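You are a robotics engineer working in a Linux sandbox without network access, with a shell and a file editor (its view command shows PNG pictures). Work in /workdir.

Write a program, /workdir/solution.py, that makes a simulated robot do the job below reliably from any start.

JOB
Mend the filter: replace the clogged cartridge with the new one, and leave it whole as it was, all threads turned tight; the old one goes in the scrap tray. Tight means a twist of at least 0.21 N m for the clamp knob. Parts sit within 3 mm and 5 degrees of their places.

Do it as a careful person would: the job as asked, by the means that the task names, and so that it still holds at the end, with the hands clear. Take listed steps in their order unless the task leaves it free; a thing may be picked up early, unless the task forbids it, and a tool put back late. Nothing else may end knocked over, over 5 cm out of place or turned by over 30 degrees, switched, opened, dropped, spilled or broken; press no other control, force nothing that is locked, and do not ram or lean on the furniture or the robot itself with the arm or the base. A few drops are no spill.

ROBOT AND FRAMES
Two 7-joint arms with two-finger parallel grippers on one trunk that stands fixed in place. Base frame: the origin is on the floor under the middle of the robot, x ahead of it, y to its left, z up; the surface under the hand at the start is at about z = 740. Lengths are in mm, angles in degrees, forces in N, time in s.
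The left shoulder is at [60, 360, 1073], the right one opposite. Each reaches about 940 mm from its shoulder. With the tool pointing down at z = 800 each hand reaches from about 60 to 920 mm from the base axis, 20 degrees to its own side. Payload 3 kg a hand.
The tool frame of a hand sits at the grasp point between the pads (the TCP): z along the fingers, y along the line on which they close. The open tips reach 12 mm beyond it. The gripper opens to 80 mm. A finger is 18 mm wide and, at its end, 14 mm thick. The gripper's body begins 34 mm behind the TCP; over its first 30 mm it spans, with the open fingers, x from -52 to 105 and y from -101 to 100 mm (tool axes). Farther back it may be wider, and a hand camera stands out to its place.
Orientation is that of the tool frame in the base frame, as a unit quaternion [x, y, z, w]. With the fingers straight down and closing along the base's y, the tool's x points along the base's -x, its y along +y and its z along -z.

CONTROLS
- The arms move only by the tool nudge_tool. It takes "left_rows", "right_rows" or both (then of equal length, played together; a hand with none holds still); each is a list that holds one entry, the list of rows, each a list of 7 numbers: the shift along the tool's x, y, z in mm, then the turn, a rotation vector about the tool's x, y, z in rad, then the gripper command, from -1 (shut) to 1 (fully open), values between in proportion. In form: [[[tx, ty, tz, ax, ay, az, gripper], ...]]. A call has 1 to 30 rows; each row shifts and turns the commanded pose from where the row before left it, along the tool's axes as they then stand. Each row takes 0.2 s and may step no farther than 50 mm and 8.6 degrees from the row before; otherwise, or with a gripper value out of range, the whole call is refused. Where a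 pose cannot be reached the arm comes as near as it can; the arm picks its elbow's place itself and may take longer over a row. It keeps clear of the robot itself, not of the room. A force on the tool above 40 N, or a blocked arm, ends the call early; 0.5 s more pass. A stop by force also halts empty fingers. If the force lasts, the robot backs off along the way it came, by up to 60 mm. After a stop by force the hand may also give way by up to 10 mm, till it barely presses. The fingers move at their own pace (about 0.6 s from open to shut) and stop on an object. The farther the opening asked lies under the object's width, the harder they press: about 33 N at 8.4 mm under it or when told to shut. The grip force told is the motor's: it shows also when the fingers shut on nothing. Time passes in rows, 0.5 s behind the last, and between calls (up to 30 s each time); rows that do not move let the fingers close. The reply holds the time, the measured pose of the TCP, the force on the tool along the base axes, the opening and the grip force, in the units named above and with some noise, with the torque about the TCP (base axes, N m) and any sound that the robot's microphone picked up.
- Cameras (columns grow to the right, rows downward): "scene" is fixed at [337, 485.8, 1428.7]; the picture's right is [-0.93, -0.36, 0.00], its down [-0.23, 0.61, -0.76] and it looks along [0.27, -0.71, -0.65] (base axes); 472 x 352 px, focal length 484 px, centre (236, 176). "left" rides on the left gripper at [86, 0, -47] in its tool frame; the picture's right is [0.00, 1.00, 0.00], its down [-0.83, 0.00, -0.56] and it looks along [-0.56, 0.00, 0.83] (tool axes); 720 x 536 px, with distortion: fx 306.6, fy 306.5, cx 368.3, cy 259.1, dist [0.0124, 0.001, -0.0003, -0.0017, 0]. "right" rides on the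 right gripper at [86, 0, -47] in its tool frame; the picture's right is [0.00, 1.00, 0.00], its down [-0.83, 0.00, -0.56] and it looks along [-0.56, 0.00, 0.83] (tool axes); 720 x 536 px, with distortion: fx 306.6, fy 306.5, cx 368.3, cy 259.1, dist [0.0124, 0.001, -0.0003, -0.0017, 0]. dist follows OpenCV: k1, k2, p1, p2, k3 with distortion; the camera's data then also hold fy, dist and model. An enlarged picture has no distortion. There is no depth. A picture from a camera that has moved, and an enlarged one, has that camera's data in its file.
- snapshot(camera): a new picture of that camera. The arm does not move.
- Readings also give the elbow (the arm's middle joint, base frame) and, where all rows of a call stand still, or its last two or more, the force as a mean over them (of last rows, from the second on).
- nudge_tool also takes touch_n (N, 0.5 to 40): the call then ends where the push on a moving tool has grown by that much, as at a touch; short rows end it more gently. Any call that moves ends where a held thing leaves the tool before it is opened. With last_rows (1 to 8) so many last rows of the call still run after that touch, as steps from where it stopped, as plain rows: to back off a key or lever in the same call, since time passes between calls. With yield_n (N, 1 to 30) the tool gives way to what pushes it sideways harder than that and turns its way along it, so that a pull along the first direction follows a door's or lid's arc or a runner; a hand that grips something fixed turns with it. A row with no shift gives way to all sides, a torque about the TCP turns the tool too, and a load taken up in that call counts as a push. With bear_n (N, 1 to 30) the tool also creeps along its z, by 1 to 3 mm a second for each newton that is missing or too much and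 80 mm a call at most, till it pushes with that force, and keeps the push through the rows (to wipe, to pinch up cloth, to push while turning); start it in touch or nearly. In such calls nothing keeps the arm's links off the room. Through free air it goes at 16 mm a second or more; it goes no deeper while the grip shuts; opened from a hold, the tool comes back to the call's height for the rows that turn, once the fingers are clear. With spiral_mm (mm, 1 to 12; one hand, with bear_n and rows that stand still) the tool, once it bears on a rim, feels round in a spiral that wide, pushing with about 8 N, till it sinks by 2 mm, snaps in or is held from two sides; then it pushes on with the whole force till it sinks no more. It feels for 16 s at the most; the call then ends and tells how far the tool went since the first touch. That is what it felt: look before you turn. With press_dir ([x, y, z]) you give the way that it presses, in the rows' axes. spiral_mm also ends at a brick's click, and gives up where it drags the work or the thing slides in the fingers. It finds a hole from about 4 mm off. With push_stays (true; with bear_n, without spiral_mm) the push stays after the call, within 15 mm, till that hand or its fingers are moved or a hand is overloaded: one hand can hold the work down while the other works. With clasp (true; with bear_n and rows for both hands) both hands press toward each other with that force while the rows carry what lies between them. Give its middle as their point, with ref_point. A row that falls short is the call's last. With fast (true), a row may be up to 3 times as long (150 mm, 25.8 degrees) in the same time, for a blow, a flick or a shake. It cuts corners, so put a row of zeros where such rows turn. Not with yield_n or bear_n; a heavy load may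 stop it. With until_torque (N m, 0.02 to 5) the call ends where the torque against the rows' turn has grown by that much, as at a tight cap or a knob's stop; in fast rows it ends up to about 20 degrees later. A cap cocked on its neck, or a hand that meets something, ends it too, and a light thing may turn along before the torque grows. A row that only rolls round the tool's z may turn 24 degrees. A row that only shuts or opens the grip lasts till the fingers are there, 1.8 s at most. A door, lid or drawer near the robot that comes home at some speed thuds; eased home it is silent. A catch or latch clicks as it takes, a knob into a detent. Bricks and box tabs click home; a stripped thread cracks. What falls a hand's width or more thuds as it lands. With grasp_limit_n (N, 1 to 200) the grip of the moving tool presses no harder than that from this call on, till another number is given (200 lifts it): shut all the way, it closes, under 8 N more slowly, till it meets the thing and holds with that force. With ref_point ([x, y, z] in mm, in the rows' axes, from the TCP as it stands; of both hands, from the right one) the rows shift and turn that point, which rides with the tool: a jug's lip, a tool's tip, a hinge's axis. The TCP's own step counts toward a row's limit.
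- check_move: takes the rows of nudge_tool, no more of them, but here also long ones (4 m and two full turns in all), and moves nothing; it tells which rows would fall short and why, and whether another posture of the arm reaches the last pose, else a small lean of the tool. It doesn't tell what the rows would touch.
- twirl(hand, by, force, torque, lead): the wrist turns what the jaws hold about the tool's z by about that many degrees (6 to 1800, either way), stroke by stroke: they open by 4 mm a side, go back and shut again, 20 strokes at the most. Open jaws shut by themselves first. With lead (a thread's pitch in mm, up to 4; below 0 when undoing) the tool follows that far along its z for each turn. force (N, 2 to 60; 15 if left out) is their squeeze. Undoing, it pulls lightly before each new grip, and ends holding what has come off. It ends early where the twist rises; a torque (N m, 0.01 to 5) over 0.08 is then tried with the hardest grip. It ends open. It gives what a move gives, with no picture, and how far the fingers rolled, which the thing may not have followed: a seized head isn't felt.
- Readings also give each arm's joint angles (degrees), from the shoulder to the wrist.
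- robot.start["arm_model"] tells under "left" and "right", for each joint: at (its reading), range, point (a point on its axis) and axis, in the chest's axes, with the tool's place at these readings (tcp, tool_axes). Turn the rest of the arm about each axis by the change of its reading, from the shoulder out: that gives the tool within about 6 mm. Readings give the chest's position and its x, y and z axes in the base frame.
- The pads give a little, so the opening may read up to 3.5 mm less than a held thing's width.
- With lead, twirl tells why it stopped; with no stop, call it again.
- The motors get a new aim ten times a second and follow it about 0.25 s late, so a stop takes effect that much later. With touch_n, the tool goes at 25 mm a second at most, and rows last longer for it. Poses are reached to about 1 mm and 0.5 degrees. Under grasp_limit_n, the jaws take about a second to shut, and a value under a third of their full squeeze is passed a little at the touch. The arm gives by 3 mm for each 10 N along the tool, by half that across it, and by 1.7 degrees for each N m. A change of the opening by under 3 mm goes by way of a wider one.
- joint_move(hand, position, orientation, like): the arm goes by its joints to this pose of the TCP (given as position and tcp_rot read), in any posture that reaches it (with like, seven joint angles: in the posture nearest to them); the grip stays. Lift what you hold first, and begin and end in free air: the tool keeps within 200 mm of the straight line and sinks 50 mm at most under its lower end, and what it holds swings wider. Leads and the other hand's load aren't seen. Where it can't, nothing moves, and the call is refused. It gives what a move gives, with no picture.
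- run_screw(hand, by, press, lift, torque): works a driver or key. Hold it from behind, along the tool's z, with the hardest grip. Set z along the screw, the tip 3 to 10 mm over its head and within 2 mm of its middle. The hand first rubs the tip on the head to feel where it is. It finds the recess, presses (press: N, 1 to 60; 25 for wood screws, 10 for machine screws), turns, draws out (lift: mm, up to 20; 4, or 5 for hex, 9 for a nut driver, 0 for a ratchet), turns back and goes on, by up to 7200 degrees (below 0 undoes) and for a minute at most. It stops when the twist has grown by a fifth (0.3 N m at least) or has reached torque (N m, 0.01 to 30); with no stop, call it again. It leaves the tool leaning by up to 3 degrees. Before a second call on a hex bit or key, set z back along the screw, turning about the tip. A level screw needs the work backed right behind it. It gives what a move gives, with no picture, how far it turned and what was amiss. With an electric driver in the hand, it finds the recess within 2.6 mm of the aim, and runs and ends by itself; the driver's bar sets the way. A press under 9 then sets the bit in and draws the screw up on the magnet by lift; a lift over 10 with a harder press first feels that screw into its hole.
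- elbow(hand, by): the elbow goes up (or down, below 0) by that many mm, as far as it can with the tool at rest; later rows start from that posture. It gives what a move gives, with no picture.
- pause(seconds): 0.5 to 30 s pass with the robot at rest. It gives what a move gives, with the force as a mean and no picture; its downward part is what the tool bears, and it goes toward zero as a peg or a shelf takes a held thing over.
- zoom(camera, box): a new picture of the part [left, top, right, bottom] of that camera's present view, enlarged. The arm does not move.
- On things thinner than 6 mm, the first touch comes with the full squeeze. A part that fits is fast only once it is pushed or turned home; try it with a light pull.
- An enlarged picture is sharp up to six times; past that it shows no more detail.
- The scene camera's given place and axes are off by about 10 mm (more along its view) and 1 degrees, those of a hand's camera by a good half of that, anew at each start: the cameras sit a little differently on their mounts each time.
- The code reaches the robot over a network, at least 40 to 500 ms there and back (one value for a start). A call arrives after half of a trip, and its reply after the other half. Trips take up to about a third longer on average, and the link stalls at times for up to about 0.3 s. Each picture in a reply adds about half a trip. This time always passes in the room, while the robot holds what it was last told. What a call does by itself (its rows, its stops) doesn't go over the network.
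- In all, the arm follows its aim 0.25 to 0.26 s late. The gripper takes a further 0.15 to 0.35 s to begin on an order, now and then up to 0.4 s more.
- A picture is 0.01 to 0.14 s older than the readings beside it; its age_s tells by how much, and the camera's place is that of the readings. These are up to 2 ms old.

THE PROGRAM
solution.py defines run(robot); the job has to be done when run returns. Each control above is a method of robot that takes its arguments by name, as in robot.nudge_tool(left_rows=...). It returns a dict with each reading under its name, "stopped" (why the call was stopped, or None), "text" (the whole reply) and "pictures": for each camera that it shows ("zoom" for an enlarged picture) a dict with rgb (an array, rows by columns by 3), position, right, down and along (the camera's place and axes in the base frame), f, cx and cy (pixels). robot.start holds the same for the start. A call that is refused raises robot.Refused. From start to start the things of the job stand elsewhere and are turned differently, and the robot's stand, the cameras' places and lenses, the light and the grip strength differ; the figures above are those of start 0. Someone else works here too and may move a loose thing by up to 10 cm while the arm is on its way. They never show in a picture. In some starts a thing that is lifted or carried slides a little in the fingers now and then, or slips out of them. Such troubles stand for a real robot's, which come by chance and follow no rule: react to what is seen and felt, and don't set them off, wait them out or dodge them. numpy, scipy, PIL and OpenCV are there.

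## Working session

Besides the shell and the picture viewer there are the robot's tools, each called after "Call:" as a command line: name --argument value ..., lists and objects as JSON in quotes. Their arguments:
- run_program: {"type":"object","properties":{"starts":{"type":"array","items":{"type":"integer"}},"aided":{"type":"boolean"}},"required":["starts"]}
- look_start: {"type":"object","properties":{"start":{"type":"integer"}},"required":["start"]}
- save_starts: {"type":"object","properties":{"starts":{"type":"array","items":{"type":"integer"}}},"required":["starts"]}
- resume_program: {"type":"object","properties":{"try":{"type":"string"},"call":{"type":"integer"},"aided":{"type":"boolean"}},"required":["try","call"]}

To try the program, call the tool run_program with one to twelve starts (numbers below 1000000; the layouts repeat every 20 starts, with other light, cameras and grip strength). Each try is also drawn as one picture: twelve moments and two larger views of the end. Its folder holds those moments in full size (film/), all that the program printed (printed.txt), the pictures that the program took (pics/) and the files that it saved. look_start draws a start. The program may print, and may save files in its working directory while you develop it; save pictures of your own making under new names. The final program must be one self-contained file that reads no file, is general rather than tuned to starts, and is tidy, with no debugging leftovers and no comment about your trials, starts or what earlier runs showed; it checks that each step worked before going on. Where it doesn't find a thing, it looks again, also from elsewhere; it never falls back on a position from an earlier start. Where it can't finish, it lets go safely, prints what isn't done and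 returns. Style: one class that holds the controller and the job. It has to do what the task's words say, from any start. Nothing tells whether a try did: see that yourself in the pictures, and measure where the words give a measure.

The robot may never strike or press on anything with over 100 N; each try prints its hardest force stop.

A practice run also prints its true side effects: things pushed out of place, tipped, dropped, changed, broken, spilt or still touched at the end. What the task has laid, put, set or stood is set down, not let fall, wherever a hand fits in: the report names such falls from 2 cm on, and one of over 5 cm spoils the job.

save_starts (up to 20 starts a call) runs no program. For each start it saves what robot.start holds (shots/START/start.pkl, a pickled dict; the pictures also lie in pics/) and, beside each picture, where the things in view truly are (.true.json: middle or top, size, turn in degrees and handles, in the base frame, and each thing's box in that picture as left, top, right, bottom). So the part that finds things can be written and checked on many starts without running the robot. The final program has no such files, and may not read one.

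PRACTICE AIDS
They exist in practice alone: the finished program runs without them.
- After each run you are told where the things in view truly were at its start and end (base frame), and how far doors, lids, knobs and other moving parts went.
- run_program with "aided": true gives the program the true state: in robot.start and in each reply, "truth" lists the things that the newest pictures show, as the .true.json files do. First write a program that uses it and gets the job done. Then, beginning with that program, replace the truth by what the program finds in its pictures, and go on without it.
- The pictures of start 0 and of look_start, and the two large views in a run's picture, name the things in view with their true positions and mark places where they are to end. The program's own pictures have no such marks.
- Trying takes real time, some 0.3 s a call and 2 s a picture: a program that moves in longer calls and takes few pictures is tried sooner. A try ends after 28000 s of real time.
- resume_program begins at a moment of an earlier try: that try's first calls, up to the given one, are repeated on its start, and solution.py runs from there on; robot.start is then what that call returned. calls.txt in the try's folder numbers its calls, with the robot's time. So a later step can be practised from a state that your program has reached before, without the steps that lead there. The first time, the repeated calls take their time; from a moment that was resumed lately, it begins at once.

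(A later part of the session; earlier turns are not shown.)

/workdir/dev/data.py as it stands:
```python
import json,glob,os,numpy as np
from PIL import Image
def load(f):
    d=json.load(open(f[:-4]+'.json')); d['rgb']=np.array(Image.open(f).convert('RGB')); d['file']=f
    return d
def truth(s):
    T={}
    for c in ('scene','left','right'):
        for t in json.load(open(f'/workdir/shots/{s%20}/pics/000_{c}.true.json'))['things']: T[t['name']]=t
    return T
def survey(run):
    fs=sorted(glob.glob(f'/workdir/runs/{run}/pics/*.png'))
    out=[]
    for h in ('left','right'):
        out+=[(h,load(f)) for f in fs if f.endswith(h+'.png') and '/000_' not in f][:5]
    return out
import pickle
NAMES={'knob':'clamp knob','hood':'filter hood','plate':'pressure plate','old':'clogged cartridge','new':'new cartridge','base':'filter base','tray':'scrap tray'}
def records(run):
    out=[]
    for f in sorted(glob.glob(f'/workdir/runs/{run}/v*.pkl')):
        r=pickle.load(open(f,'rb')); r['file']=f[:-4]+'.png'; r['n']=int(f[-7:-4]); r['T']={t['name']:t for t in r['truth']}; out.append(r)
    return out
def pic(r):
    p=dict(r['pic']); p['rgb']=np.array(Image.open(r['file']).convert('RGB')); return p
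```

```bash
cd /workdir; sed -n 850,1270p dev/final.py
```

```text
        """Pull lightly on the gripped part, and go back to the point. Tell whether it is fast."""
        caught = self.move(self.hand, self.over(self.hand, point[2] + 4), 1, touch_n=3)
        self.move(self.hand, point, 2)
        return caught

    def hold(self, name):
        """Note that the part is in the fingers."""
        (point, tool), (foot, axes) = self.pose(self.hand), self.things[name]
        self.held = name, tool.T @ (foot - point), tool.T @ axes
        self.stack = [each for each in self.stack if each != name]
        self.astray.add(name)

    def take(self, name, goal=None):
        """Pick a part up from above."""
        self.stand_up(name)
        self.approach(name, goal)
        hand, part, (foot, axes) = self.hand, PARTS[name], self.things[name]
        point = foot + part["grip"] * axes[:, 2]
        self.move(hand, np.r_[point[:2], self.aim[hand][0][2]])
        self.feel(hand, point)
        fit = self.match([self.look(hand)], {name: (foot, axes)}, self.moves((5, 5, 0)))
        if not self.note(name, [fit]):
            raise RuntimeError(f"the {name} isn't between the fingers")
        self.settle(hand, self.things[name][0] + part["grip"] * axes[:, 2], 0.7)
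        self.grip(hand, name)
        if name == "knob" and name in self.stack and self.caught(self.aim[hand][0]):
            raise RuntimeError(f"the {name} is stuck")
        self.hold(name)
        self.move(hand, self.over(hand, self.aim[hand][0][2] + 12), 2)
        self.move(hand, self.over(hand, CLEAR + part["grip"]), 12)
        self.look(hand)

    def fallen_grips(self, name):
        """Grips on a part that lies: room, whether the wrist can then raise it, pose and width."""
        part, (foot, axes) = PARTS[name], self.things[name]
        length, ends = part["solids"][-1][2], [(foot, axes)]
        holds = [(aside, *hold) for aside in (0, 180) for hold in part["holds"]]
        if axes[2, 2] < -0.95:
            holds = [(aside, *part["holds"][0]) for aside in range(0, 360, 30)]
        if name in ("old", "new"):
            # A cartridge is the same at both ends, and short enough to be gripped by them.
            ends.append((foot + length * axes[:, 2], axes * [1, -1, -1]))
            holds += [(aside, length / 2, length) for aside in (90, 270)]
        for (foot, axes), (aside, height, width) in itertools.product(ends, holds):
            point, yaw = foot + height * axes[:, 2], np.degrees(np.arctan2(*axes[1::-1, 2])) + aside
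            point[2] = max(point[2] + 8 * (width == length), self.floor(point) + 18)
            for tilt in (TILTS[0], -25, 0):
                pose = np.r_[point, yaw, tilt]
                raised = self.frame(yaw, TILTS[1]) @ self.frame(yaw, tilt).T @ axes[:, 2]
                raises = height == part["holds"][0][0] and raised[2] > min(0.98, axes[2, 2] + 0.8)
                room = self.room_at(self.body(min(80, width + 16)), pose)
                yield room, raises and tilt == TILTS[0], pose, width, (foot, axes)

    def stand_up(self, name):
        """Raise a part that lies with the wrist, after moving it to where there is room for that."""
        for _ in range(7):
            if self.upright(self.things[name][1]):
                return
            self.approach(name)
            room, raises, pose, width, self.things[name] = max(
                self.fallen_grips(name),
                key=lambda grip: min(grip[0], 6) + 4 * grip[1] + grip[2][4] / 50)
            neighbours = [each for each, (foot, axes) in self.things.items()
                          if each != name and self.upright(axes) and foot[2] == TABLE
                          and not self.on_filter(foot) and self.apart(foot, pose) < 130]
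            if room < 2 and neighbours:
                self.take(min(neighbours, key=lambda each: self.apart(self.things[each][0], pose)))
                self.put(self.parking([(pose, 120)]))
                continue
            self.opening[self.hand] = min(80, width + 16)
            self.travel(pose, *pose[3:])
            self.feel(self.hand, pose)
            self.grip(self.hand, name, width)
            self.hold(name)
            self.turn_over(raises)
            self.search(name)
        raise RuntimeError(f"the {name} can't be stood up")

    def turn_over(self, raises):
        """Set a fallen part down again: raised, or else lying as it is best raised next time."""
        hand, (name, _, axes) = self.hand, self.held
        tool, tilt = self.pose(hand)[1], self.aimed(hand)[4]
        if raises:
            tilt = min(TILTS[1], tilt + np.degrees(np.arccos((tool @ axes)[2, 2])))
            spot = self.free_spot(name, [hand], tilt)
            yaw = self.best_yaw(spot + 20 * UP, name, tilt)[0]
        else:
            spot = self.free_spot(name, [hand], TILTS[0])
            yaw = self.best_yaw(spot + 20 * UP, name, TILTS[0])[0]
            yaw += self.aimed(hand)[3] - np.degrees(np.arctan2(*(tool @ axes)[1::-1, 2]))
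        self.lower(spot, yaw, tilt)
        self.release()

    def load_offset(self):
        """From the foot of the held part to the TCP."""
        return -self.pose(self.hand)[1] @ self.held[1]

    def release(self):
        """Open the fingers and rise. The part is thought to stay where it is."""
        hand, (name, foot, axes), self.held = self.hand, self.held, None
        point, tool = self.pose(hand)
        self.things[name] = point + tool @ foot, tool @ axes
        self.jaws(hand, self.read(hand, "width") + 16)
        self.move(hand, self.over(hand, max(CLEAR + 12, point[2])), 12)

    def lower(self, spot, yaw=None, tilt=0.0):
        """Carry the held part to a spot, and down till it touches."""
        hand, (name, _, axes) = self.hand, self.held
        if yaw is None:
            yaw = self.best_yaw(spot + PARTS[name]["grip"] * UP, name)[0]
        self.travel(spot, yaw, tilt)
        height = spot[2] + self.load_offset()[2] + self.sag(name, self.pose(hand)[1] @ axes)
        if not self.move(hand, self.over(hand, height + 7), 5, touch_n=3):
            self.move(hand, self.over(hand, height - 5), 1.5, touch_n=3)

    def put(self, spot):
        """Set the held part down, and see that it stands."""
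        name = self.held[0]
        self.lower(spot)
        self.look(self.hand)
        if abs(self.things[name][0][2] - spot[2]) > 5:
            raise RuntimeError(f"the {name} didn't get down")
        self.release()
        self.things[name] = np.r_[self.things[name][0][:2], spot[2]], np.eye(3)
        self.sight(name, self.hand)

    def parking(self, keep_off=()):
        """A spot for the held part, from which it can be fetched for the filter again."""
        alone = self.reaches(self.hand, self.things["base"][0])
        return self.free_spot(self.held[0], [self.hand] if alone else SIDE, keep_off=keep_off)

    def fetch(self, name, goal):
        """Take a part for a goal, passing it over the bench if no one hand reaches both."""
        self.take(name, goal)
        if not self.reaches(self.hand, goal):
            self.put(self.free_spot(name, SIDE))
            self.take(name, goal)

    def rest_height(self, name):
        return PARTS[name]["seat"] + (THREAD if name == "knob" else 0)

    def over_filter(self, name):
        base = self.things["base"][0]
        self.travel(base, self.best_yaw(base + (CLEAR - TABLE) * UP, name)[0])

    def thread_on(self):
        """Lower the held part over the rod till it rests. If it catches, feel round for the hole."""
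        hand, name = self.hand, self.held[0]
        for _ in range(4):
            self.over_filter(name)
            if self.sight("base", hand) < 12:
                break
        entry = self.things["base"][0] + PARTS[name]["entry"] * UP + self.load_offset()
        self.settle(hand, np.r_[entry[:2], self.pose(hand)[0][2]], 1.0)
        for _ in range(3):
            self.feel(hand, self.over(hand, entry[2]))
            if self.sight("base", hand) > 5:
                raise RuntimeError("the filter has been moved")
            foot = self.things["base"][0] + self.load_offset()
            entry, seat = foot + PARTS[name]["entry"] * UP, foot[2] + self.rest_height(name)
            self.settle(hand, entry, 0.5)
            for radius in (1.5, 2.0, 2.5, 0):
                self.move(hand, self.over(hand, seat - 4), 1.5, touch_n=3)
                if self.pose(hand)[0][2] < seat + 2.5:
                    return
                if radius:
                    time = np.linspace(0, 1, 25)[:, None]
                    circles = radius * np.minimum(1, 3 * np.minimum(time, 1 - time))
                    steps = np.diff(circles * self.level(1080 * time[:, 0]), axis=0)
                    self.play(hand, np.pad(steps, ((0, 0), (0, 4))), bear_n=2)
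        raise RuntimeError(f"the {name} doesn't go onto the rod")

    # ------------------------------------------------------------------ the thread

    def hold_poses(self, bearing):
        """The poses by which a level hand comes in at this bearing to the ring of the base."""
        ahead = self.level(bearing)
        ring = self.things["base"][0] + 54 * UP - 8 * ahead
        return [np.r_[ring - back * ahead + up * UP, bearing + 180, HOLD_TILT]
                for back, up in ((50, 270), (50, 70), (20, 20), (0, 0))]

    def plan_hold(self):
        """Choose the hand and the bearing with most room that the arms can reach, and tell
        whether the new cartridge has to make way."""
        base, plans = self.things["base"][0], []
        body = np.vstack([self.body(80), [(88, 0, -WRIST, 68)]])
        for hand, aside, moved in itertools.product(SIDE, range(25, 91, 5), ([], ["new"])):
            if self.reaches(self.other(hand), base):
                bearing = self.azimuth(hand, base) - SIDE[hand] * aside
                room = min(self.clearance(body, pose, ["base", *self.stack, *moved])
                           for pose in self.hold_poses(bearing)[1:])
                failed = sum(hand == h and abs(bearing - b) < 12 for h, b in self.tried_holds)
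                merit = min(room, 15) - 0.05 * abs(aside - 55) - 10 * failed - 10 * len(moved)
                plans.append((merit, hand, bearing, bool(moved)))
        for _, hand, bearing, moved in sorted(plans, reverse=True):
            poses, way = [self.aimed(hand)], self.hold_poses(bearing)
            for pose in (*way, 2 * way[-1] - way[-2]):
                poses += list(self.waypoints(hand, poses[-1], pose, 100, 15))
            rows = [[*map(float, row[:6]), 1.0] for row in self.rows(hand, poses[1:])]
            if "short" not in self.call("check_move", **{hand + "_rows": [rows]})["text"]:
                return hand, bearing, moved
        raise RuntimeError("neither hand can get at the base")

    def hold_base(self):
        """Grip the base from the side, with the other hand out of the way."""
        for hand in SIDE:
            self.go_high(hand, REST)
        helper, bearing, make_way = self.plan_hold()
        if make_way:
            self.take("new")
            self.put(self.parking([(self.things["base"][0] - back * self.level(bearing), radius)
                                   for back, radius in ((80, 110), (150, 110), (230, 70))]))
            self.go_high(self.hand, REST)
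        self.tried_holds.append((helper, bearing))
        self.hand, self.opening[helper] = self.other(helper), 80
        above, before = self.hold_poses(bearing)[:2]
        self.move(helper, above)
        self.helper = helper, [above]
        self.feel(helper, before)
        self.helper = helper, [before, above]
        if self.sight("base", helper) > 8:
            raise RuntimeError("the filter has been moved")
        near, ring = self.hold_poses(bearing)[2:]
        self.feel(helper, near)
        self.feel(helper, ring, 3)
        self.settle(helper, ring[:3], 0.6)
        self.grip(helper, "base")
        self.tried_holds.pop()

    def reach_knob(self, way):
        """Put the open fingers round the knob, with the wrist wound back for a stroke that way."""
        hand, places = self.hand, []
        yaw = self.middle_yaw(hand, self.things["knob"][0]) + way * STROKE / 2
        self.opening[hand] = 40
        self.travel(self.things["knob"][0], yaw - way * 180)
        # Seen from opposite sides, what is left of the camera's error cancels.
        for side in (yaw - way * 180, yaw):
            self.move(hand, [*self.aim[hand][0], side])
            self.sight("base", hand)
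            places.append(self.things["knob"][0])
        point = np.mean(places, axis=0) + PARTS["knob"]["grip"] * UP
        self.settle(hand, np.r_[point[:2], self.pose(hand)[0][2]], 0.7)
        self.feel(hand, self.over(hand, point[2]), 3)
        self.settle(hand, point)
        self.grip(hand, "knob")

    def regrip(self, angle):
        self.play(self.hand, [[0] * 6 + [40], *self.roll(angle, 23.9, 40), [0] * 7])
        if abs(self.read(self.hand, "width") - PARTS["knob"]["width"]) > 4:
            raise RuntimeError("the fingers lost the knob")

    def twist(self):
        """The mean torque about the vertical on the working hand."""
        return np.mean([self.call("pause", seconds=0.5)[self.hand + "_torque"][2] for _ in range(4)])

    def leave_knob(self, height):
        """Let go of knob and base, and see that the knob sits at this height."""
        self.jaws(self.hand, 40)
        self.move(self.hand, self.over(self.hand, CLEAR + 20), 8)
        there = self.on_rod("knob", height)
        self.free_base()
        if not there:
            raise RuntimeError("the knob isn't at the height where it should be")

    def free_base(self):
        hand, way = self.helper
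        self.go_high(self.other(hand), REST)
        self.jaws(hand, 80)
        for pose, step in zip(way, (10, 25)):
            self.move(hand, pose, step)
        self.helper = None
        self.go_high(hand, REST)

    # ------------------------------------------------------------------ the steps

    def unscrew(self):
        """Turn the knob off its thread and leave it resting on the rod."""
        self.hold_base()
        self.reach_knob(-1)
        top = TABLE + self.rest_height("knob") + PARTS["knob"]["grip"]
        for stroke in range(1, 22):
            lead = PITCH if self.aim[self.hand][0][2] < top else 0
            self.play(self.hand, self.roll(-STROKE, 23.9, lead=lead))
            if (stroke % 4 == 0 or not lead) and not self.caught(self.aim[self.hand][0]):
                return self.leave_knob(self.rest_height("knob"))
            self.regrip(STROKE)
        raise RuntimeError("the knob doesn't come off its thread")

    def remove(self, name):
        """Take a part off the filter and stand it on the bench."""
        if self.on_filter(self.things[name][0]):
            if name == "knob" and name in self.stack:
                self.unscrew()
            self.take(name)
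            self.put(self.parking())

    def scrapped(self):
        foot, axes = self.things["old"]
        ends = np.array([foot, foot + PARTS["old"]["solids"][0][2] * axes[:, 2]])
        return np.abs((ends - self.tray[0]) @ self.tray[1])[:, :2].max() < TRAY_HALF - 5

    def scrap(self):
        """Stand the clogged cartridge in the tray."""
        if self.scrapped():
            return
        self.fetch("old", self.tray[0])
        for _ in range(3):
            middle = self.tray[0]
            point = middle + (TRAY_FLOOR + PARTS["old"]["grip"]) * UP
            self.travel(middle, self.best_yaw(point, "old")[0])
            if not self.locate_tray([self.look(self.hand)]):
                self.put(self.parking())
                self.search("tray")
                raise RuntimeError("the tray has been moved")
            if np.linalg.norm(self.tray[0] - middle) < 15:
                break
        self.put(self.tray[0] + TRAY_FLOOR * UP)
        if not self.scrapped():
            raise RuntimeError("the clogged cartridge isn't in the tray")

    def mount(self, name):
        """Put a part on the filter and see that it sits."""
        if name not in self.stack:
            self.fetch(name, self.things["base"][0])
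            self.thread_on()
            self.release()
            if not self.on_rod(name, self.rest_height(name)):
                raise RuntimeError(f"the {name} doesn't sit on the filter")

    def tighten(self):
        """Start the knob on its thread, run it down and turn it tight."""
        self.hold_base()
        self.reach_knob(1)
        hand, caught = self.hand, False
        for _ in range(21):
            point = self.aim[hand][0]
            if caught:
                seated = self.play(hand, self.roll(STROKE, 12, lead=PITCH), until_torque=0.12)
            else:
                seated = self.play(hand, self.roll(STROKE, 12), bear_n=5, until_torque=0.12)
                caught = seated or self.caught(point - PITCH * STROKE / 360 * UP)
            yaw = self.middle_yaw(hand, point) + STROKE / 2
            self.regrip(-60 * round((yaw - self.aimed(hand)[3] + 60) % 360 / 60 - 1))
            if seated and self.wring():
                return self.leave_knob(PARTS["knob"]["seat"])
        raise RuntimeError("the knob doesn't get tight")

    def wring(self):
        """Turn the seated knob on in small steps. Tell whether it got tight."""
        turned = 0
        while turned < 120:
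            twist = self.twist()
            if twist > TIGHT:
                return True
            step = np.clip((TIGHT - twist) * 50, 3, 10)
            self.play(self.hand, self.roll(step, 3))
            turned += step
        self.regrip(-120)
        return False

    # ------------------------------------------------------------------ mishaps

    def let_go(self):
        """Leave nothing in the hands, and get them clear of the work."""
        self.call("pause", seconds=1.5)
        self.aim = {hand: self.pose(hand) for hand in SIDE}
        hand = self.hand
        if self.held:
            if self.read(hand, "width") > PARTS[self.held[0]]["width"] / 2:
                self.lower(self.parking())
            self.release()
        elif self.opening[hand] == 0:
            self.jaws(hand, 40 if self.helper else self.read(hand, "width") + 16)
        if self.aim[hand][0][2] < CLEAR + 12:
            self.move(hand, self.over(hand, CLEAR + 12), 10)
        if self.helper:
            self.free_base()

    def recover(self):
        """Let go, and find the things that aren't known to be in their places."""
        self.let_go()
        for name in sorted(self.astray):
            if name != "base" and self.on_filter(self.things[name][0]):
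                self.over_filter(name)
                if self.on_rod(name, self.rest_height(name)):
                    continue
            self.search(name)

    def attempt(self, step, *arguments):
        for mishaps in range(TRIES):
            try:
                if mishaps:
                    self.recover()
                return step(*arguments)
            except RuntimeError:
                if mishaps == TRIES - 1:
                    raise

    def run(self):
        steps = [("finding the things", self.survey),
                 *[(f"taking off the {name}", self.remove, name) for name in ("knob", "hood", "plate")],
                 ("scrapping the clogged cartridge", self.scrap),
                 ("fitting the new cartridge", self.mount, "new"),
                 *[(f"putting back the {name}", self.mount, name) for name in ("plate", "hood", "knob")],
                 ("tightening the knob", self.tighten)]
        for index, (_, step, *arguments) in enumerate(steps):
            try:
                self.attempt(step, *arguments)
            except RuntimeError as trouble:
                with contextlib.suppress(RuntimeError):
                    self.let_go()
                print(f"Gave up: {trouble}. Not done: {', '.join(left[0] for left in steps[index:])}.")
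                return
        print("The filter is mended.")


def run(robot):
    FilterMender(robot).run()
```

```bash
cd /workdir/dev; cat wrap.py; cat mk.sh; cat off.py; cat off7.py; cat res.py; cat lg.sh; cat rr.py; ls; ls ..
```

```text
# ---- development wrapper
import time, pickle, traceback, sys
np.set_printoptions(precision=1,suppress=True,linewidth=200)
T0=time.time(); LOG=open('log.txt','w',buffering=1)
def log(*a): print(*a,file=LOG)
NAMES={'knob':'clamp knob','hood':'filter hood','plate':'pressure plate','old':'clogged cartridge','new':'new cartridge','base':'filter base','tray':'scrap tray'}
class Dev(FilterMender):
    n=0; T={}; depth=0
    def call(s,name,**k):
        s.n+=1
        r=super().call(name,**k)
        for t in r.get('truth',[]): s.T[t['name']]=dict(t,n=s.n)
        f=sys._getframe(1); who=[]
        while f and f.f_code.co_name!='attempt':
            if f.f_code.co_name not in('play','w','call','snap'): who.append(f.f_code.co_name)
            f=f.f_back
        who='<'.join(who[:3])
        if name=='snapshot':
            h=k['camera']; p=dict(r['pictures'][h]); p.pop('rgb')
            pickle.dump(dict(hand=h,pic=p,pos=s.pose(h),width=s.read(h,'width'),truth=r.get('truth',[]),who=who,me={a:b for a,b in s.__dict__.items() if a in('things','stack','held','tray','hand','astray','mounting','bench_tone')}),open(f's{s.n:04d}.pkl','wb'))
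            log(s.n,'snap',h,who); return r
        if name=='check_move': log(s.n,'check',list(k),r['text'][:150]); return r
        h=next((x for x in SIDE if x+'_rows' in k),s.hand); p,R=s.pose(h)
        ex=[l[:90] for l in r['text'].split('\n') if not l.startswith(('left_','right_','chest','clock','left joints','right joints','stops so far'))]
        ex=[e.replace('the force on the tool changed by as much as was asked','TOUCH') for e in ex]
        log(s.n,f"t{r['clock']:.0f} W{time.time()-T0:.0f}",who,h[0],p,s.angles(R).round(0),'F',np.array(r.get(h+'_mean force',r[h+'_wrist_force'])),'Tz',r[h+'_torque'][2],'w',r[h+'_width'],*ex)
        return r
    def err(s,name):
        t=s.T.get(NAMES[name])
        if not t or t['n']!=s.n: return ''
        foot=s.tray[0] if name=='tray' else s.things[name][0]
        return 'ERR',foot-[*t['centre'][:2],t['foot_top_z'][0]],'tilt',t.get('tilt')
    def fit(s,*a):
        r=super().fit(*a); s.share=r[1]; return r
    def coloured(s,*a):
        s.col=super().coloured(*a); return s.col
    def match(s,views,group,moves,strict=False):
        r=super().match(views,group,moves,strict)
        if not strict or r[1]: log('    match',*group,'strict'*strict,round(s.share,2),round(s.col,2),'OK' if r[1] else 'NO',next(iter(r[0].values()))[0])
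        return r
    def locate(s,name,views):
        r=super().locate(name,views); log('   locate',name,r,s.things[name][0],*s.err(name)); return r
    def locate_tray(s,views):
        r=super().locate_tray(views); log('   tray',r,s.tray and s.tray[0],*(s.err('tray') if r else '')); return r
    def measure_load(s,view):
        super().measure_load(view); log('   load',s.held[0],s.held[1],*s.err(s.held[0]))
    def on_rod(s,name,h):
        r=super().on_rod(name,h); log('   on_rod',name,r,s.things[name][0],*s.err(name)); return r
    def map_room(s):
        super().map_room(); pickle.dump({k:v for k,v in s.__dict__.items() if k not in('robot','state')},open('survey.pkl','wb'))
    def twist(s):
        r=super().twist(); log('   TWIST',round(r,3)); return r
    def recover(s):
        log('RECOVER',s.astray,s.stack)
        try: super().recover()
        except RuntimeError as e: log('MISHAP in recover',e); raise
    def attempt(s,step,*a):
        def w(*a):
            log('STEP',step.__name__,*a)
            try: return step(*a)
            except RuntimeError as e: log('MISHAP',e); print('mishap:',step.__name__,*a,s.n,str(e)[:70]); raise
        return super().attempt(w,*a)
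def run(robot):
    try: Dev(robot).run()
    except Exception: log(traceback.format_exc()); raise
cat /workdir/dev/final.py /workdir/dev/wrap.py > /workdir/solution.py; python3 -m pyflakes /workdir/dev/final.py 2>/dev/null; python3 -c "import ast;ast.parse(open('/workdir/solution.py').read())"
import sys,time,importlib,pickle,os
from final import *
import data
from data import NAMES,records,pic,truth
np.set_printoptions(precision=1,suppress=True,linewidth=170)
def toolpose(p):
    R=np.c_[p['right'],p['down'],p['along']]; Rc=np.array([[0,-.829,-.559],[1,0,0],[0,-.559,.829]]); Rt=Rotation.from_matrix(R@Rc.T).as_matrix()
    return np.array(p['position'])-Rt@[86,0,-47],Rt
class Fake:
    Refused=KeyError
    start=pickle.load(open('/workdir/shots/0/start.pkl','rb'))
class Off(FilterMender):
    def __init__(s,queue): super().__init__(Fake()); s.queue=list(queue); s.searched=[]
    def go_high(s,*a): pass
    def search(s,n): s.searched.append(n)
    def call(s,name,**k):
        if name=='snapshot':
            h,p,pose,w=s.queue.pop(0); s.state=dict(s.state); s.state.update({h+'_position':pose[0],h+'_tcp_rot':Rotation.from_matrix(pose[1]).as_quat(),h+'_width':w})
            return dict(pictures={h:p})
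        return dict(text='')
    def view(s,r): s.queue=[(r['hand'],pic(r),r['pos'],r['width'])]; return s.develop(s.snap(r['hand']))
RUNS=[f'013_start{s}' for s in range(12)]+['015_start12','015_start13','016_start14','016_start16','016_start17','016_start18','016_start19','014_start1','016_start8']
def shots(run):
    if run.startswith('013'): return [(h,p,toolpose(p),80) for h,p in data.survey(run)]
    return [(r['hand'],pic(r),r['pos'],r['width']) for r in records(run) if r['tag']=='survey']
def surveyed(run,fresh=False):
    f=f'/tmp/sv_{run}.pkl'; m=Off([])
    if fresh or not os.path.exists(f):
        m=Off(shots(run)); m.survey(); pickle.dump({k:v for k,v in m.__dict__.items() if k not in('robot','state')},open(f,'wb'))
    m.__dict__.update(pickle.load(open(f,'rb'))); return m
def px(p): return tuple(int(v) for v in((700-p[1])*0.4,(1000-p[0])*0.4))
def mapimg(m):
    im=np.zeros(m.room.shape+(3,),np.uint8); im[m.room>0]=(90,90,90); im[m.bench>0]=(200,150,100)
    im=cv2.resize(im[::-1,::-1],None,fx=2,fy=2,interpolation=cv2.INTER_NEAREST)
    for n in('base','new'): cv2.circle(im,px(m.things[n][0]),int(PARTS[n]['solids'][0][0]*.4),(255,255,255),-1)
    cv2.polylines(im,[np.array([px(m.tray[0]+m.tray[1]@[a*60,b*60,0]) for a,b in((1,1),(1,-1),(-1,-1),(-1,1))])],True,(0,0,255),2)
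    return im
if __name__=='__main__':
    ims=[]
    for run in RUNS[:20]:
        t=time.time(); m=surveyed(run,'f' in sys.argv); s=int(run.split('start')[1]); T=truth(s)
        for r in (records(run)[:10] if not run.startswith('013') else []): T.update(r['T'])
        e=[(m.things[n][0] if n!='tray' else m.tray[0])[:2]-T[NAMES[n]]['centre'][:2] if NAMES[n] in T else None for n in('base','new','tray')]
        m.aim={h:(np.array([420,400*SIDE[h],1150.]),m.frame(0)) for h in SIDE}
        h,b=m.plan_hold(); body=np.vstack([m.body(80),[(88,0,-207,68)]]); P=m.hold_poses(b); c=min(m.clearance(body,p,['base',*m.stack]) for p in P[1:])
        print(run,*e,m.searched,m.things['base'][0][:2],h,round(b),round(abs(b-m.azimuth(h,m.things['base'][0]))),'clear',round(c),round(time.time()-t,1))
        im=mapimg(m)
        for q in body: cv2.circle(im,px(P[-1][:3]+m.frame(*P[-1][3:])@q[:3]),int(q[3]*.4),(0,255,0),1)
        cv2.putText(im,run,(5,20),0,0.6,(0,255,255),1); ims.append(im[30:-10,40:-40])
    cv2.imwrite('m.png',np.vstack([np.hstack(ims[i:i+4]) for i in range(0,20,4)]))
def draw(m,v,group,size=380):
    im=np.nan_to_num(v['rgb']); im=np.clip(im*110/np.median(im[im>0]),0,255).astype(np.uint8)[...,::-1]
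    S=3; im=cv2.resize(im,None,fx=S,fy=S,interpolation=cv2.INTER_CUBIC); U=[]
    for n in group:
        P,T=m.outline(n,*group[n],v['eye']); P=P[~m.hidden(P,v['eye'],{**m.things,**group})]; uv=(m.project(v,P)+0.5)*S-0.5; U.append(uv)
        for q in np.clip(uv,-99,9999): cv2.circle(im,tuple(np.rint(q).astype(int).tolist()),2,(0,255,0),-1)
    U=np.clip(np.vstack(U),0,im.shape[1::-1]); c=(U.min(0)+U.max(0))/2; s=int((U.max(0)-U.min(0)).max()*1.2+20)
    return cv2.resize(cv2.getRectSubPix(im,(s,s),tuple(map(float,np.clip(c,0,np.array(im.shape[1::-1])-1)))),(size,size),interpolation=cv2.INTER_AREA)
def sheet(ims,cols=4,out='m.png'):
    ims=ims+[ims[0]*0]*(-len(ims)%cols); cv2.imwrite(out,np.vstack([np.hstack(ims[i:i+cols]) for i in range(0,len(ims),cols)]))
from rr import *
run,name=sys.argv[1:3]; ns=[int(a) for a in sys.argv[3:]]
m,v,r=load(run,ns[0]); views=[load(run,n)[1] for n in ns]
t=time.time(); print(m.detect_fallen(name,views),time.time()-t); foot,axes=m.things[name]; print(foot+axes[:,2]*PARTS[name]['solids'][-1][2]/2,axes[:,2].round(2).tolist(),{k:r['T'][name][k] for k in('centre','tilt')})
print(m.match(views,{name:m.things[name]},m.moves((1,1,0)),True)[1])
sheet([draw(m,v,{name:m.things[name]}) for v in views],5)
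if not m.upright(axes):
  for g in sorted(m.fallen_grips(name),key=lambda g:-(min(g[0],6)+4*g[1]+g[2][4]/50))[:5]: print(g[:4])
  for tilt in TILTS: sp=m.free_spot(name,[m.hand],tilt); print(sp,m.best_yaw(sp+20*UP,name,tilt))
# usage: res.py run snapcall expfile  -> solution.py that resumes with the state at that snapshot
import sys,pickle,base64,zlib,numpy as np
run,n,exp=sys.argv[1:4]
d=pickle.load(open(f'/workdir/runs/{run}/survey.pkl','rb')); d={k:d[k] for k in('bench','room','tray','mounting','bench_tone')}
for k in('bench','room'): d[k]=np.round(d[k]).astype(np.int16)
d.update(pickle.load(open(f'/workdir/runs/{run}/s{int(n):04d}.pkl','rb'))['me'])
blob=base64.b64encode(zlib.compress(pickle.dumps(d))).decode()
open('/workdir/solution.py','w').write(open('final.py').read()+open('wrap.py').read()+f'\nimport base64,zlib\nSTATE=pickle.loads(zlib.decompress(base64.b64decode("{blob}")))\n'+open(exp).read())
# usage: lg.sh run from to [width]
awk -v a=$2 -v b=$3 '/^[0-9]+ /{n=$1} n>=a && n<=b' /workdir/runs/$1/log.txt | grep -v " snap " | sed -E 's/  +/ /g; s/\[ /[/g; s/stopped in row/row/; s/\((left|right) hand\)//; s/TOUCH.*/TOUCH/; s/move<//; s/ W[0-9]+//' | cut -c1-${4:-170}
from off import *
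import glob
from PIL import Image
def snaps(run):
    fs=sorted(glob.glob(f'/workdir/runs/{run}/s0*.pkl')); ps=[f for f in sorted(glob.glob(f'/workdir/runs/{run}/pics/*.png'),key=lambda f:int(f.split('/')[-1].split('_')[0])) if '/000_' not in f]
    ps=ps[len(ps)-len(fs):]
    return {int(f[-8:-4]):(f,p) for f,p in zip(fs,ps)}
def load(run,n):
    f,p=snaps(run)[n]; r=pickle.load(open(f,'rb')); r['file']=p
    m=Off([]); 
    if os.path.exists(f'/workdir/runs/{run}/survey.pkl'): m.__dict__.update(pickle.load(open(f'/workdir/runs/{run}/survey.pkl','rb')))
    m.__dict__.update(r['me']); r['T']={n:t for t in r['truth'] for n in NAMES if NAMES[n]==t['name']}
    return m,m.view(r),r
if __name__=='__main__':
    ims=[]
    for a in sys.argv[2:]:
        if '_' in a: run=a; continue
        im=cv2.imread(snaps(run)[int(a)][1]); im=cv2.resize(im,(640,476),interpolation=cv2.INTER_AREA); cv2.putText(im,f'{run} {a}',(5,20),0,0.6,(0,255,255),1); ims.append(im)
    sheet(ims,int(sys.argv[1]))
aided.py
base.py
base2.py
cal.py
cal13.pkl
cal16.pkl
core.py
data.py
exp1.py
exp2.py
final.py
final_v0.py
final_v1.py
hm.py
kin.py
lg.sh
m.png
m2.png
mk.sh
mont.py
off.py
off2.py
off3.py
off4.py
off5.py
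off6.py
off7.py
old_aided_solution.py
ov.py
ov_left0.png
ov_left1.png
ov_right0.png
ov_right1.png
ov_scene0.png
ov_scene1.png
res.py
rr.py
short.sh
t1.py
t2.py
t3.py
t4.py
t5.py
t6.py
t7.py
t8.py
vis.py
wrap.py
dev
pics
runs
shots
solution.py
start0
```

```bash
cd /workdir/dev; sed -i 's/h,b=m.plan_hold();/h,b,mw=m.plan_hold();/; s/,.clear.,round(c),/,"clear",round(c),mw,/' off.py; time python3 off.py f 2>&1 | cut -c1-200
```

```text
013_start0 [0.  0.2] [-0.4 -0.4] [-0.  5.] [] [636.  -98.8] left -89 50 clear -23 True 7.3
013_start1 [0.9 0.5] [1.1 0.8] [-0.   2.5] [] [556.9   2.5] left -61 25 clear 20 False 8.9
013_start2 [ 0.2 -0.6] [ 0.2 -0.2] [-0.  0.] [] [584.2 179.4] left -54 35 clear 26 False 6.6
013_start3 [ 0.5 -1.3] [ 0.5 -1.2] [-0.  -2.5] [] [609.5  13.7] left -82 50 clear 17 False 6.4
013_start4 [ 0.1 -0.1] [-0.1  0.3] [-0.  -2.5] [] [597.1 -64.1] left -93 55 clear 51 False 6.2
013_start5 [-0.  -0.9] [-0.5 -0.3] [-0.   2.5] [] [ 484.  -108.9] left -98 50 clear 17 False 5.9
013_start6 [ 0.5 -0.8] [ 0.9 -0.8] [-0.  -2.5] [] [606.5  55.2] left -69 40 clear 17 False 5.9
013_start7 [ 0.5 -0.7] [-0.  -0.8] [-0.  0.] [] [543.5  63.3] left -82 50 clear 23 False 6.5
013_start8 [-0.8  1.1] [-0.5 -0.1] [-0.  0.] [] [611.2 287.1] right 105 55 clear 33 False 6.2
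013_start9 [0.4 0.4] [ 0.5 -0.1] [0. 5.] [] [623.4 -96.6] left -74 35 clear 7 False 6.6
013_start10 [-0.5  0.5] [-0.1 -0.3] [-0.   2.5] [] [553.5  55.5] right 115 75 clear 14 False 6.8
013_start11 [ 0.1 -0.1] [-0.9  0.2] [0.  2.5] [] [626.1  20.9] left -86 55 clear -24 True 6.2
015_start12 [0.6 0.2] [0.5 0.1] [-0.  0.] [] [537.6  73.2] left -61 30 clear 24 False 10.0
015_start13 [-0.6  0. ] [-1.  -0.1] [0. 0.] [] [553.4 -66. ] left -81 40 clear -2 True 6.6
016_start14 [0.4 0.1] [-0.4  0.5] [0. 0.] [] [621.4  43.1] left -74 45 clear -16 True 8.3
016_start16 [0.1 0.2] [-0.1 -0.6] [0.1 0.4] [] [544.1 151.2] right 82 35 clear 6 False 6.6
016_start17 [-0.1  1.4] [0.  0.8] [-0.  0.] [] [641.9 131.4] left -61 40 clear -12 True 6.5
016_start18 [-0.4  0.9] [0.2 0.3] [0.  2.5] [] [615.6 -92.1] left -74 35 clear 17 False 6.3
016_start19 [-0.5 -0.2] [-0.7 -0.2] [-0.3 -0.6] [] [539.5  45.8] right 65 25 clear 2 False 6.2
014_start1 [0.8 0.6] [1.  0.9] [-0.   2.5] [] [556.8   2.6] left -61 25 clear 20 False 6.6
real	2m17.502s
user	3m12.915s
sys	0m6.821s
```

```bash
cd /workdir/runs; ls | tr '\n' ' '; echo; grep -il "left the\|slipp\|no longer\|lost" */log.txt */printed.txt 2>/dev/null; grep -i -h -B1 "stopped" 018_*/log.txt | grep -v TOUCH | grep -i "stopped" | cut -c1-260
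```

```text
002_start0 003_start0 004_start0 005_start0 005_start2 005_start7 006_start0 007_start0 008_start0 009_start0 010_start0 011_start0 012_start0 013_start0 013_start1 013_start10 013_start11 013_start2 013_start3 013_start4 013_start5 013_start6 013_start7 013_start8 013_start9 014_start1 015_start12 015_start13 016_start14 016_start16 016_start17 016_start18 016_start19 016_start8 017_start0 018_start0 018_start13 018_start16 018_start8 019_start13 020_start0 
014_start1/log.txt
015_start12/log.txt
015_start13/log.txt
016_start14/log.txt
016_start16/log.txt
016_start17/log.txt
016_start18/log.txt
016_start19/log.txt
016_start8/log.txt
018_start8/log.txt
014_start1/printed.txt
015_start12/printed.txt
015_start13/printed.txt
016_start14/printed.txt
016_start16/printed.txt
016_start17/printed.txt
016_start18/printed.txt
016_start19/printed.txt
016_start8/printed.txt
337 t884 W2064 tighten r [637.3 -97.9 912.9] [-51.  -0.] F [-0.9 -0.9  0.5] Tz -0.01 w 31.4 stopped in row 21 (right hand): the torque grew by the amount asked; the commanded pose is
437 t993 W2293 tighten l [544.6 151.5 911.9] [48.  0.] F [-1.2  1.   0.1] Tz 0.05 w 31.4 stopped in row 2 (left hand): the torque grew by the amount asked; the commanded pose is n
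146 t370 W958 move<take<remove l [608.4 287.  944.5] [ 7. -0.] F [-0.3 -0.   0.2] Tz -0.02 w 0.0 stopped in row 8 (left hand): the held thing left the tool; the commanded pose is now the 
MISHAP the left hand was stopped: stopped in row 8 (left hand): the held thing left the tool; the commanded pose is now the measured one
199 t480 W1143 move<travel<thread_on l [570.3 190.4 995.1] [ 3. -0.] F [ 0.   1.2 -0.4] Tz -0.03 w 0.0 heard: thud stopped in row 9 (left hand): the held thing left the tool; the commanded pose is now the 
MISHAP the left hand was stopped: stopped in row 9 (left hand): the held thing left the tool; the commanded pose is now the measured one
```

```bash
cd /workdir/runs; cat 018_start8/calls.txt | sed -n 1,3p | cut -c1-200; cd ../dev; sh lg.sh 018_start8 186 204 230
```

```text
1 1.5 s nudge_tool
2 4.4 s nudge_tool
3 6.8 s nudge_tool
 match old 0.77 0.94 OK [566.5 -154.8 743.7]
 load old [-0.3 0.3 67.6] ERR [-0.5 0.2 -0.3] tilt 1
187 t455 jaws<release<put l [566.3 -154.8 811.3] [-0. -0.] F [0.2 0.3 -0.3] Tz 0.01 w 56.8
188 t458 release<put l [565.7 -155.7 936.3] [-0. -0.] F [-0.1 0.2 0.3] Tz -0.02 w 56.8
 match old 0.85 0.94 OK [566.6 -154.8 744. ]
 locate old True [566.6 -154.8 744. ] ERR [-0.4 0.2 0. ] tilt 0
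STEP mount new
190 t461 travel<take l [522.6 56.5 936.3] [-3. -0.] F [0.1 0.7 -0.2] Tz -0.01 w 58.5
 match new 0.89 0.94 OK [522.6 57.4 740. ]
 locate new True [522.6 57.4 740. ] ERR [-1.4 0.4 0. ] tilt 0
192 t463 take<fetch l [522.4 56.5 937.1] [-3. -0.] F [0.4 -0.1 -0.2] Tz -0.02 w 58.5
193 t469 feel<take l [522.3 56.9 807.2] [-3. -0.] F [0.2 0. -0.2] Tz 0.0 w 58.5
 match new 0.85 1.0 OK [522.6 57.4 740. ]
195 t471 settle<take l [522.9 57.7 807.4] [-3. -0.] F [-0.1 0.1 0.2] Tz 0.02 w 58.5
196 t473 jaws<grip<take l [523. 57.7 807.4] [-3. -0.] F [-0.1 0.1 0.2] Tz 0.0 w 39.6
197 t477 take<fetch l [522.6 56.7 993.1] [-3. -0.] F [0. 0.1 0.1] Tz -0.02 w 39.6
 match new 0.79 1.0 OK [522.7 57.3 925.5]
 load new [-0.2 0.3 67.6] ERR [-1.3 0.3 -0.5] tilt 0
199 t480 travel<thread_on l [570.3 190.4 995.1] [3. -0.] F [0. 1.2 -0.4] Tz -0.03 w 0.0 heard: thud row 9 : the held thing left the tool; the commanded pose is now the 
MISHAP the left hand was stopped: row 9 : the held thing left the tool; the commanded pose is now the measured one
RECOVER {'new'} []
200 t482 let_go<recover<recover l [570. 188.5 995.2] [3. -0.] F [0.1 0.1 -0.1] Tz 0.0 w 0.0
201 t484 jaws<release<let_go l [570. 188.5 995.2] [3. -0.] F [0.2 -0.1 0. ] Tz 0.01 w 56.5
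202 t486 release<let_go l [568.7 188.3 936.8] [3. -0.] F [0.1 0.1 0. ] Tz 0.01 w 56.5
203 t488 go_high<search l [567.6 187.3 1061.4] [3. -0.] F [-0.3 0.1 0.4] Tz -0.01 w 56.5
204 t490 go_high<search l [478.1 167.7 1122. ] [-0. 0.] F [-0.6 -0.3 -0.1] Tz 0.0 w 56.5
```

```bash
cd /workdir/runs; grep -i "left the\|slipp\|no longer\|lost" 01[456]*/log.txt | cut -c1-220 | head -40
```

```text
014_start1/log.txt:  LOOK 21 lost [('filter ba', [556.0, 2.0, 817.0], 0), ('new cartr', [651.0, 118.0, 770.0], 0), ('filter ho', [555.0, 2.0, 839.0], 0), ('clamp kno', [520.0, 116.0, 754.0], 0)]
014_start1/log.txt:  LOOK 22 lost [('filter ba', [556.0, 2.0, 817.0], 0), ('new cartr', [651.0, 118.0, 770.0], 0), ('filter ho', [555.0, 2.0, 839.0], 0), ('clamp kno', [520.0, 116.0, 754.0], 0)]
015_start12/log.txt:  LOOK 54 lost [('filter ba', [537.0, 73.0, 817.0], 0), ('new cartr', [538.0, 73.0, 825.0], 0), ('pressure ', [651.0, -251.0, 751.0], 0), ('filter ho', [500.0, 212.0, 784.0], 0), ('clamp kno', [640.0,
015_start12/log.txt:  LOOK 55 lost [('filter ba', [537.0, 73.0, 817.0], 0), ('new cartr', [538.0, 73.0, 825.0], 0), ('pressure ', [651.0, -251.0, 751.0], 0), ('filter ho', [500.0, 212.0, 784.0], 0), ('clamp kno', [640.0,
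015_start13/log.txt:->[553. -67. 932.] t 351.6 W 632 r [530.2 -18.  931.2] yt [30.9 -0. ] F [0.3, -0.2, 0.1] T [0.02, 0.01, 0.01] w 0.0 28.8 j [-16  26  54 118 -28  49  24] ['heard: thud', 'stopped in row 8 (right hand):
015_start13/log.txt:  LOOK 43 lost [('filter ba', [553.0, -67.0, 817.0], 0), ('new cartr', [553.0, -67.0, 825.0], 0), ('pressure ', [509.0, 29.0, 751.0], 0), ('filter ho', [501.0, 174.0, 784.0], 0), ('clamp kno', [639.0,
015_start13/log.txt:  LOOK 44 lost [('filter ba', [553.0, -67.0, 817.0], 0), ('new cartr', [553.0, -67.0, 825.0], 0), ('pressure ', [509.0, 29.0, 751.0], 0), ('filter ho', [501.0, 174.0, 784.0], 0), ('clamp kno', [639.0,
016_start14/log.txt:  LOOK 46 lost [('filter ba', [621.0, 41.0, 817.0], 0), ('new cartr', [621.0, 41.0, 825.0], 0), ('pressure ', [622.0, 41.0, 871.0], 0), ('filter ho', [520.0, 223.0, 784.0], 0), ('clamp kno', [500.0, 1
016_start14/log.txt:  LOOK 50 lost [('filter ba', [621.0, 41.0, 817.0], 0), ('new cartr', [622.0, 41.0, 825.0], 0), ('pressure ', [479.0, 171.0, 751.0], 0), ('filter ho', [520.0, 223.0, 784.0], 0), ('clamp kno', [500.0, 
016_start14/log.txt:  LOOK 54 lost [('filter ba', [621.0, 41.0, 817.0], 0), ('new cartr', [622.0, 41.0, 825.0], 0), ('pressure ', [479.0, 171.0, 751.0], 0), ('filter ho', [520.0, 223.0, 784.0], 0), ('clamp kno', [500.0, 
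016_start14/log.txt:  LOOK 64 lost [('filter ba', [621.0, 41.0, 817.0], 0), ('new cartr', [621.0, 41.0, 825.0], 0), ('pressure ', [479.0, 171.0, 751.0], 0), ('filter ho', [621.0, 41.0, 839.0], 0), ('clamp kno', [500.0, 1
016_start14/log.txt:  LOOK 66 lost [('filter ba', [621.0, 42.0, 818.0], 0), ('new cartr', [621.0, 41.0, 825.0], 0), ('pressure ', [479.0, 171.0, 751.0], 0), ('filter ho', [620.0, 41.0, 839.0], 0), ('clamp kno', [500.0, 1
016_start14/log.txt:  LOOK 68 lost [('filter ba', [621.0, 42.0, 817.0], 0), ('new cartr', [621.0, 41.0, 825.0], 0), ('pressure ', [479.0, 171.0, 751.0], 0), ('filter ho', [620.0, 41.0, 839.0], 0), ('clamp kno', [500.0, 1
016_start16/log.txt:  LOOK 11 lost [('filter ba', [544.0, 151.0, 817.0], 0), ('new cartr', [709.0, 201.0, 770.0], 0), ('filter ho', [544.0, 151.0, 839.0], 0), ('clamp kno', [544.0, 151.0, 897.0], 0)]
016_start16/log.txt:  LOOK 12 lost [('filter ba', [544.0, 151.0, 817.0], 0), ('new cartr', [709.0, 201.0, 770.0], 0), ('filter ho', [544.0, 151.0, 839.0], 0), ('clamp kno', [544.0, 151.0, 897.0], 0)]
016_start17/log.txt:  LOOK 39 lost [('filter ba', [643.0, 129.0, 817.0], 0), ('new cartr', [644.0, 129.0, 830.0], 0), ('filter ho', [501.0, 72.0, 784.0], 0), ('clamp kno', [619.0, 268.0, 754.0], 0)]
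016_start17/log.txt:  LOOK 64 lost [('filter ba', [641.0, 130.0, 817.0], 0), ('new cartr', [641.0, 130.0, 825.0], 0), ('pressure ', [641.0, 130.0, 866.0], 0), ('filter ho', [641.0, 130.0, 839.0], 0), ('clamp kno', [619.0
016_start17/log.txt:  LOOK 66 lost [('filter ba', [641.0, 130.0, 817.0], 0), ('new cartr', [641.0, 130.0, 825.0], 0), ('pressure ', [641.0, 130.0, 866.0], 0), ('filter ho', [641.0, 130.0, 839.0], 0), ('clamp kno', [619.0
016_start17/log.txt:  LOOK 68 lost [('filter ba', [641.0, 130.0, 817.0], 0), ('new cartr', [641.0, 130.0, 825.0], 0), ('pressure ', [641.0, 130.0, 866.0], 0), ('filter ho', [641.0, 130.0, 839.0], 0), ('clamp kno', [619.0
016_start18/log.txt:->[500. -33. 932.] t 256.0 W 547 r [502.5 -35.7 931. ] yt [-178.7   -0.1] F [0.9, -0.3, 0.3] T [0.01, 0.02, -0.02] w 0.0 23.7 j [ -38   46   80  123  -54   61 -109] ['stopped in row 26 (right hand): t
016_start18/log.txt:  LOOK 26 lost [('filter ba', [615.0, -93.0, 817.0], 0), ('new cartr', [714.0, 67.0, 770.0], 0), ('pressure ', [522.0, -32.0, 751.0], 0), ('filter ho', [581.0, 47.0, 784.0], 0), ('clamp kno', [500.0, 
016_start18/log.txt:  LOOK 58 lost [('filter ba', [625.0, -119.0, 827.0], 18), ('new cartr', [626.0, -121.0, 834.0], 18), ('pressure ', [631.0, -133.0, 873.0], 18), ('filter ho', [622.0, -109.0, 936.0], 0), ('clamp kno',
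016_start19/log.txt:  LOOK 12 lost [('filter ba', [540.0, 46.0, 817.0], 0), ('new cartr', [649.0, 156.0, 770.0], 0), ('pressure ', [540.0, 46.0, 866.0], 0), ('filter ho', [540.0, 46.0, 839.0], 0), ('clamp kno', [540.0, 4
016_start19/log.txt:  LOOK 13 lost [('filter ba', [540.0, 46.0, 817.0], 0), ('new cartr', [649.0, 156.0, 770.0], 0), ('pressure ', [540.0, 46.0, 866.0], 0), ('filter ho', [540.0, 46.0, 839.0], 0), ('clamp kno', [540.0, 4
016_start8/log.txt:  LOOK 12 lost [('filter ba', [612.0, 286.0, 817.0], 0), ('new cartr', [524.0, 57.0, 770.0], 0), ('filter ho', [612.0, 286.0, 839.0], 0), ('clamp kno', [612.0, 286.0, 897.0], 0)]
016_start8/log.txt:  LOOK 13 lost [('filter ba', [612.0, 286.0, 817.0], 0), ('new cartr', [524.0, 57.0, 770.0], 0), ('filter ho', [612.0, 286.0, 839.0], 0), ('clamp kno', [612.0, 286.0, 897.0], 0)]
```

```bash
cd /workdir/runs; for r in 017_start0 018_start0 018_start16 018_start13; do grep -E "^[0-9]+ t[0-9]+ W" $r/log.txt | tail -1 | cut -c1-40; done; for r in 014_start1 015_start12 016_start14 016_start19; do grep -oE "t [0-9.]+ W [0-9]+" $r/log.txt | tail -1; done; ls -la --time-style=full-iso 013_start*/calls.txt 016_*/calls.txt | awk '{print $7,$9}' | cut -c1-8,19-; nproc; uptime
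```

```text
411 t1016 W2454 move<go_high<free_base l
476 t1059 W2480 move<go_high<free_base r
298 t714 W1437 move<release<let_go r [45
t 396.1 W 631
t 565.7 W 1219
t 52.5 W 64
00:00:00 013_start0/calls.txt
00:00:00 013_start1/calls.txt
00:00:00 013_start10/calls.txt
00:00:00 013_start11/calls.txt
00:00:00 013_start2/calls.txt
00:00:00 013_start3/calls.txt
00:00:00 013_start4/calls.txt
00:00:00 013_start5/calls.txt
00:00:00 013_start6/calls.txt
00:00:00 013_start7/calls.txt
00:00:00 013_start8/calls.txt
00:00:00 013_start9/calls.txt
00:00:00 016_start14/calls.txt
00:00:00 016_start16/calls.txt
00:00:00 016_start17/calls.txt
00:00:00 016_start18/calls.txt
00:00:00 016_start19/calls.txt
00:00:00 016_start8/calls.txt
2
 07:08:58 up  4:12,  0 users,  load average: 0.55, 0.50, 0.21grep: 017_start0/log.txt: No such file or directory
```

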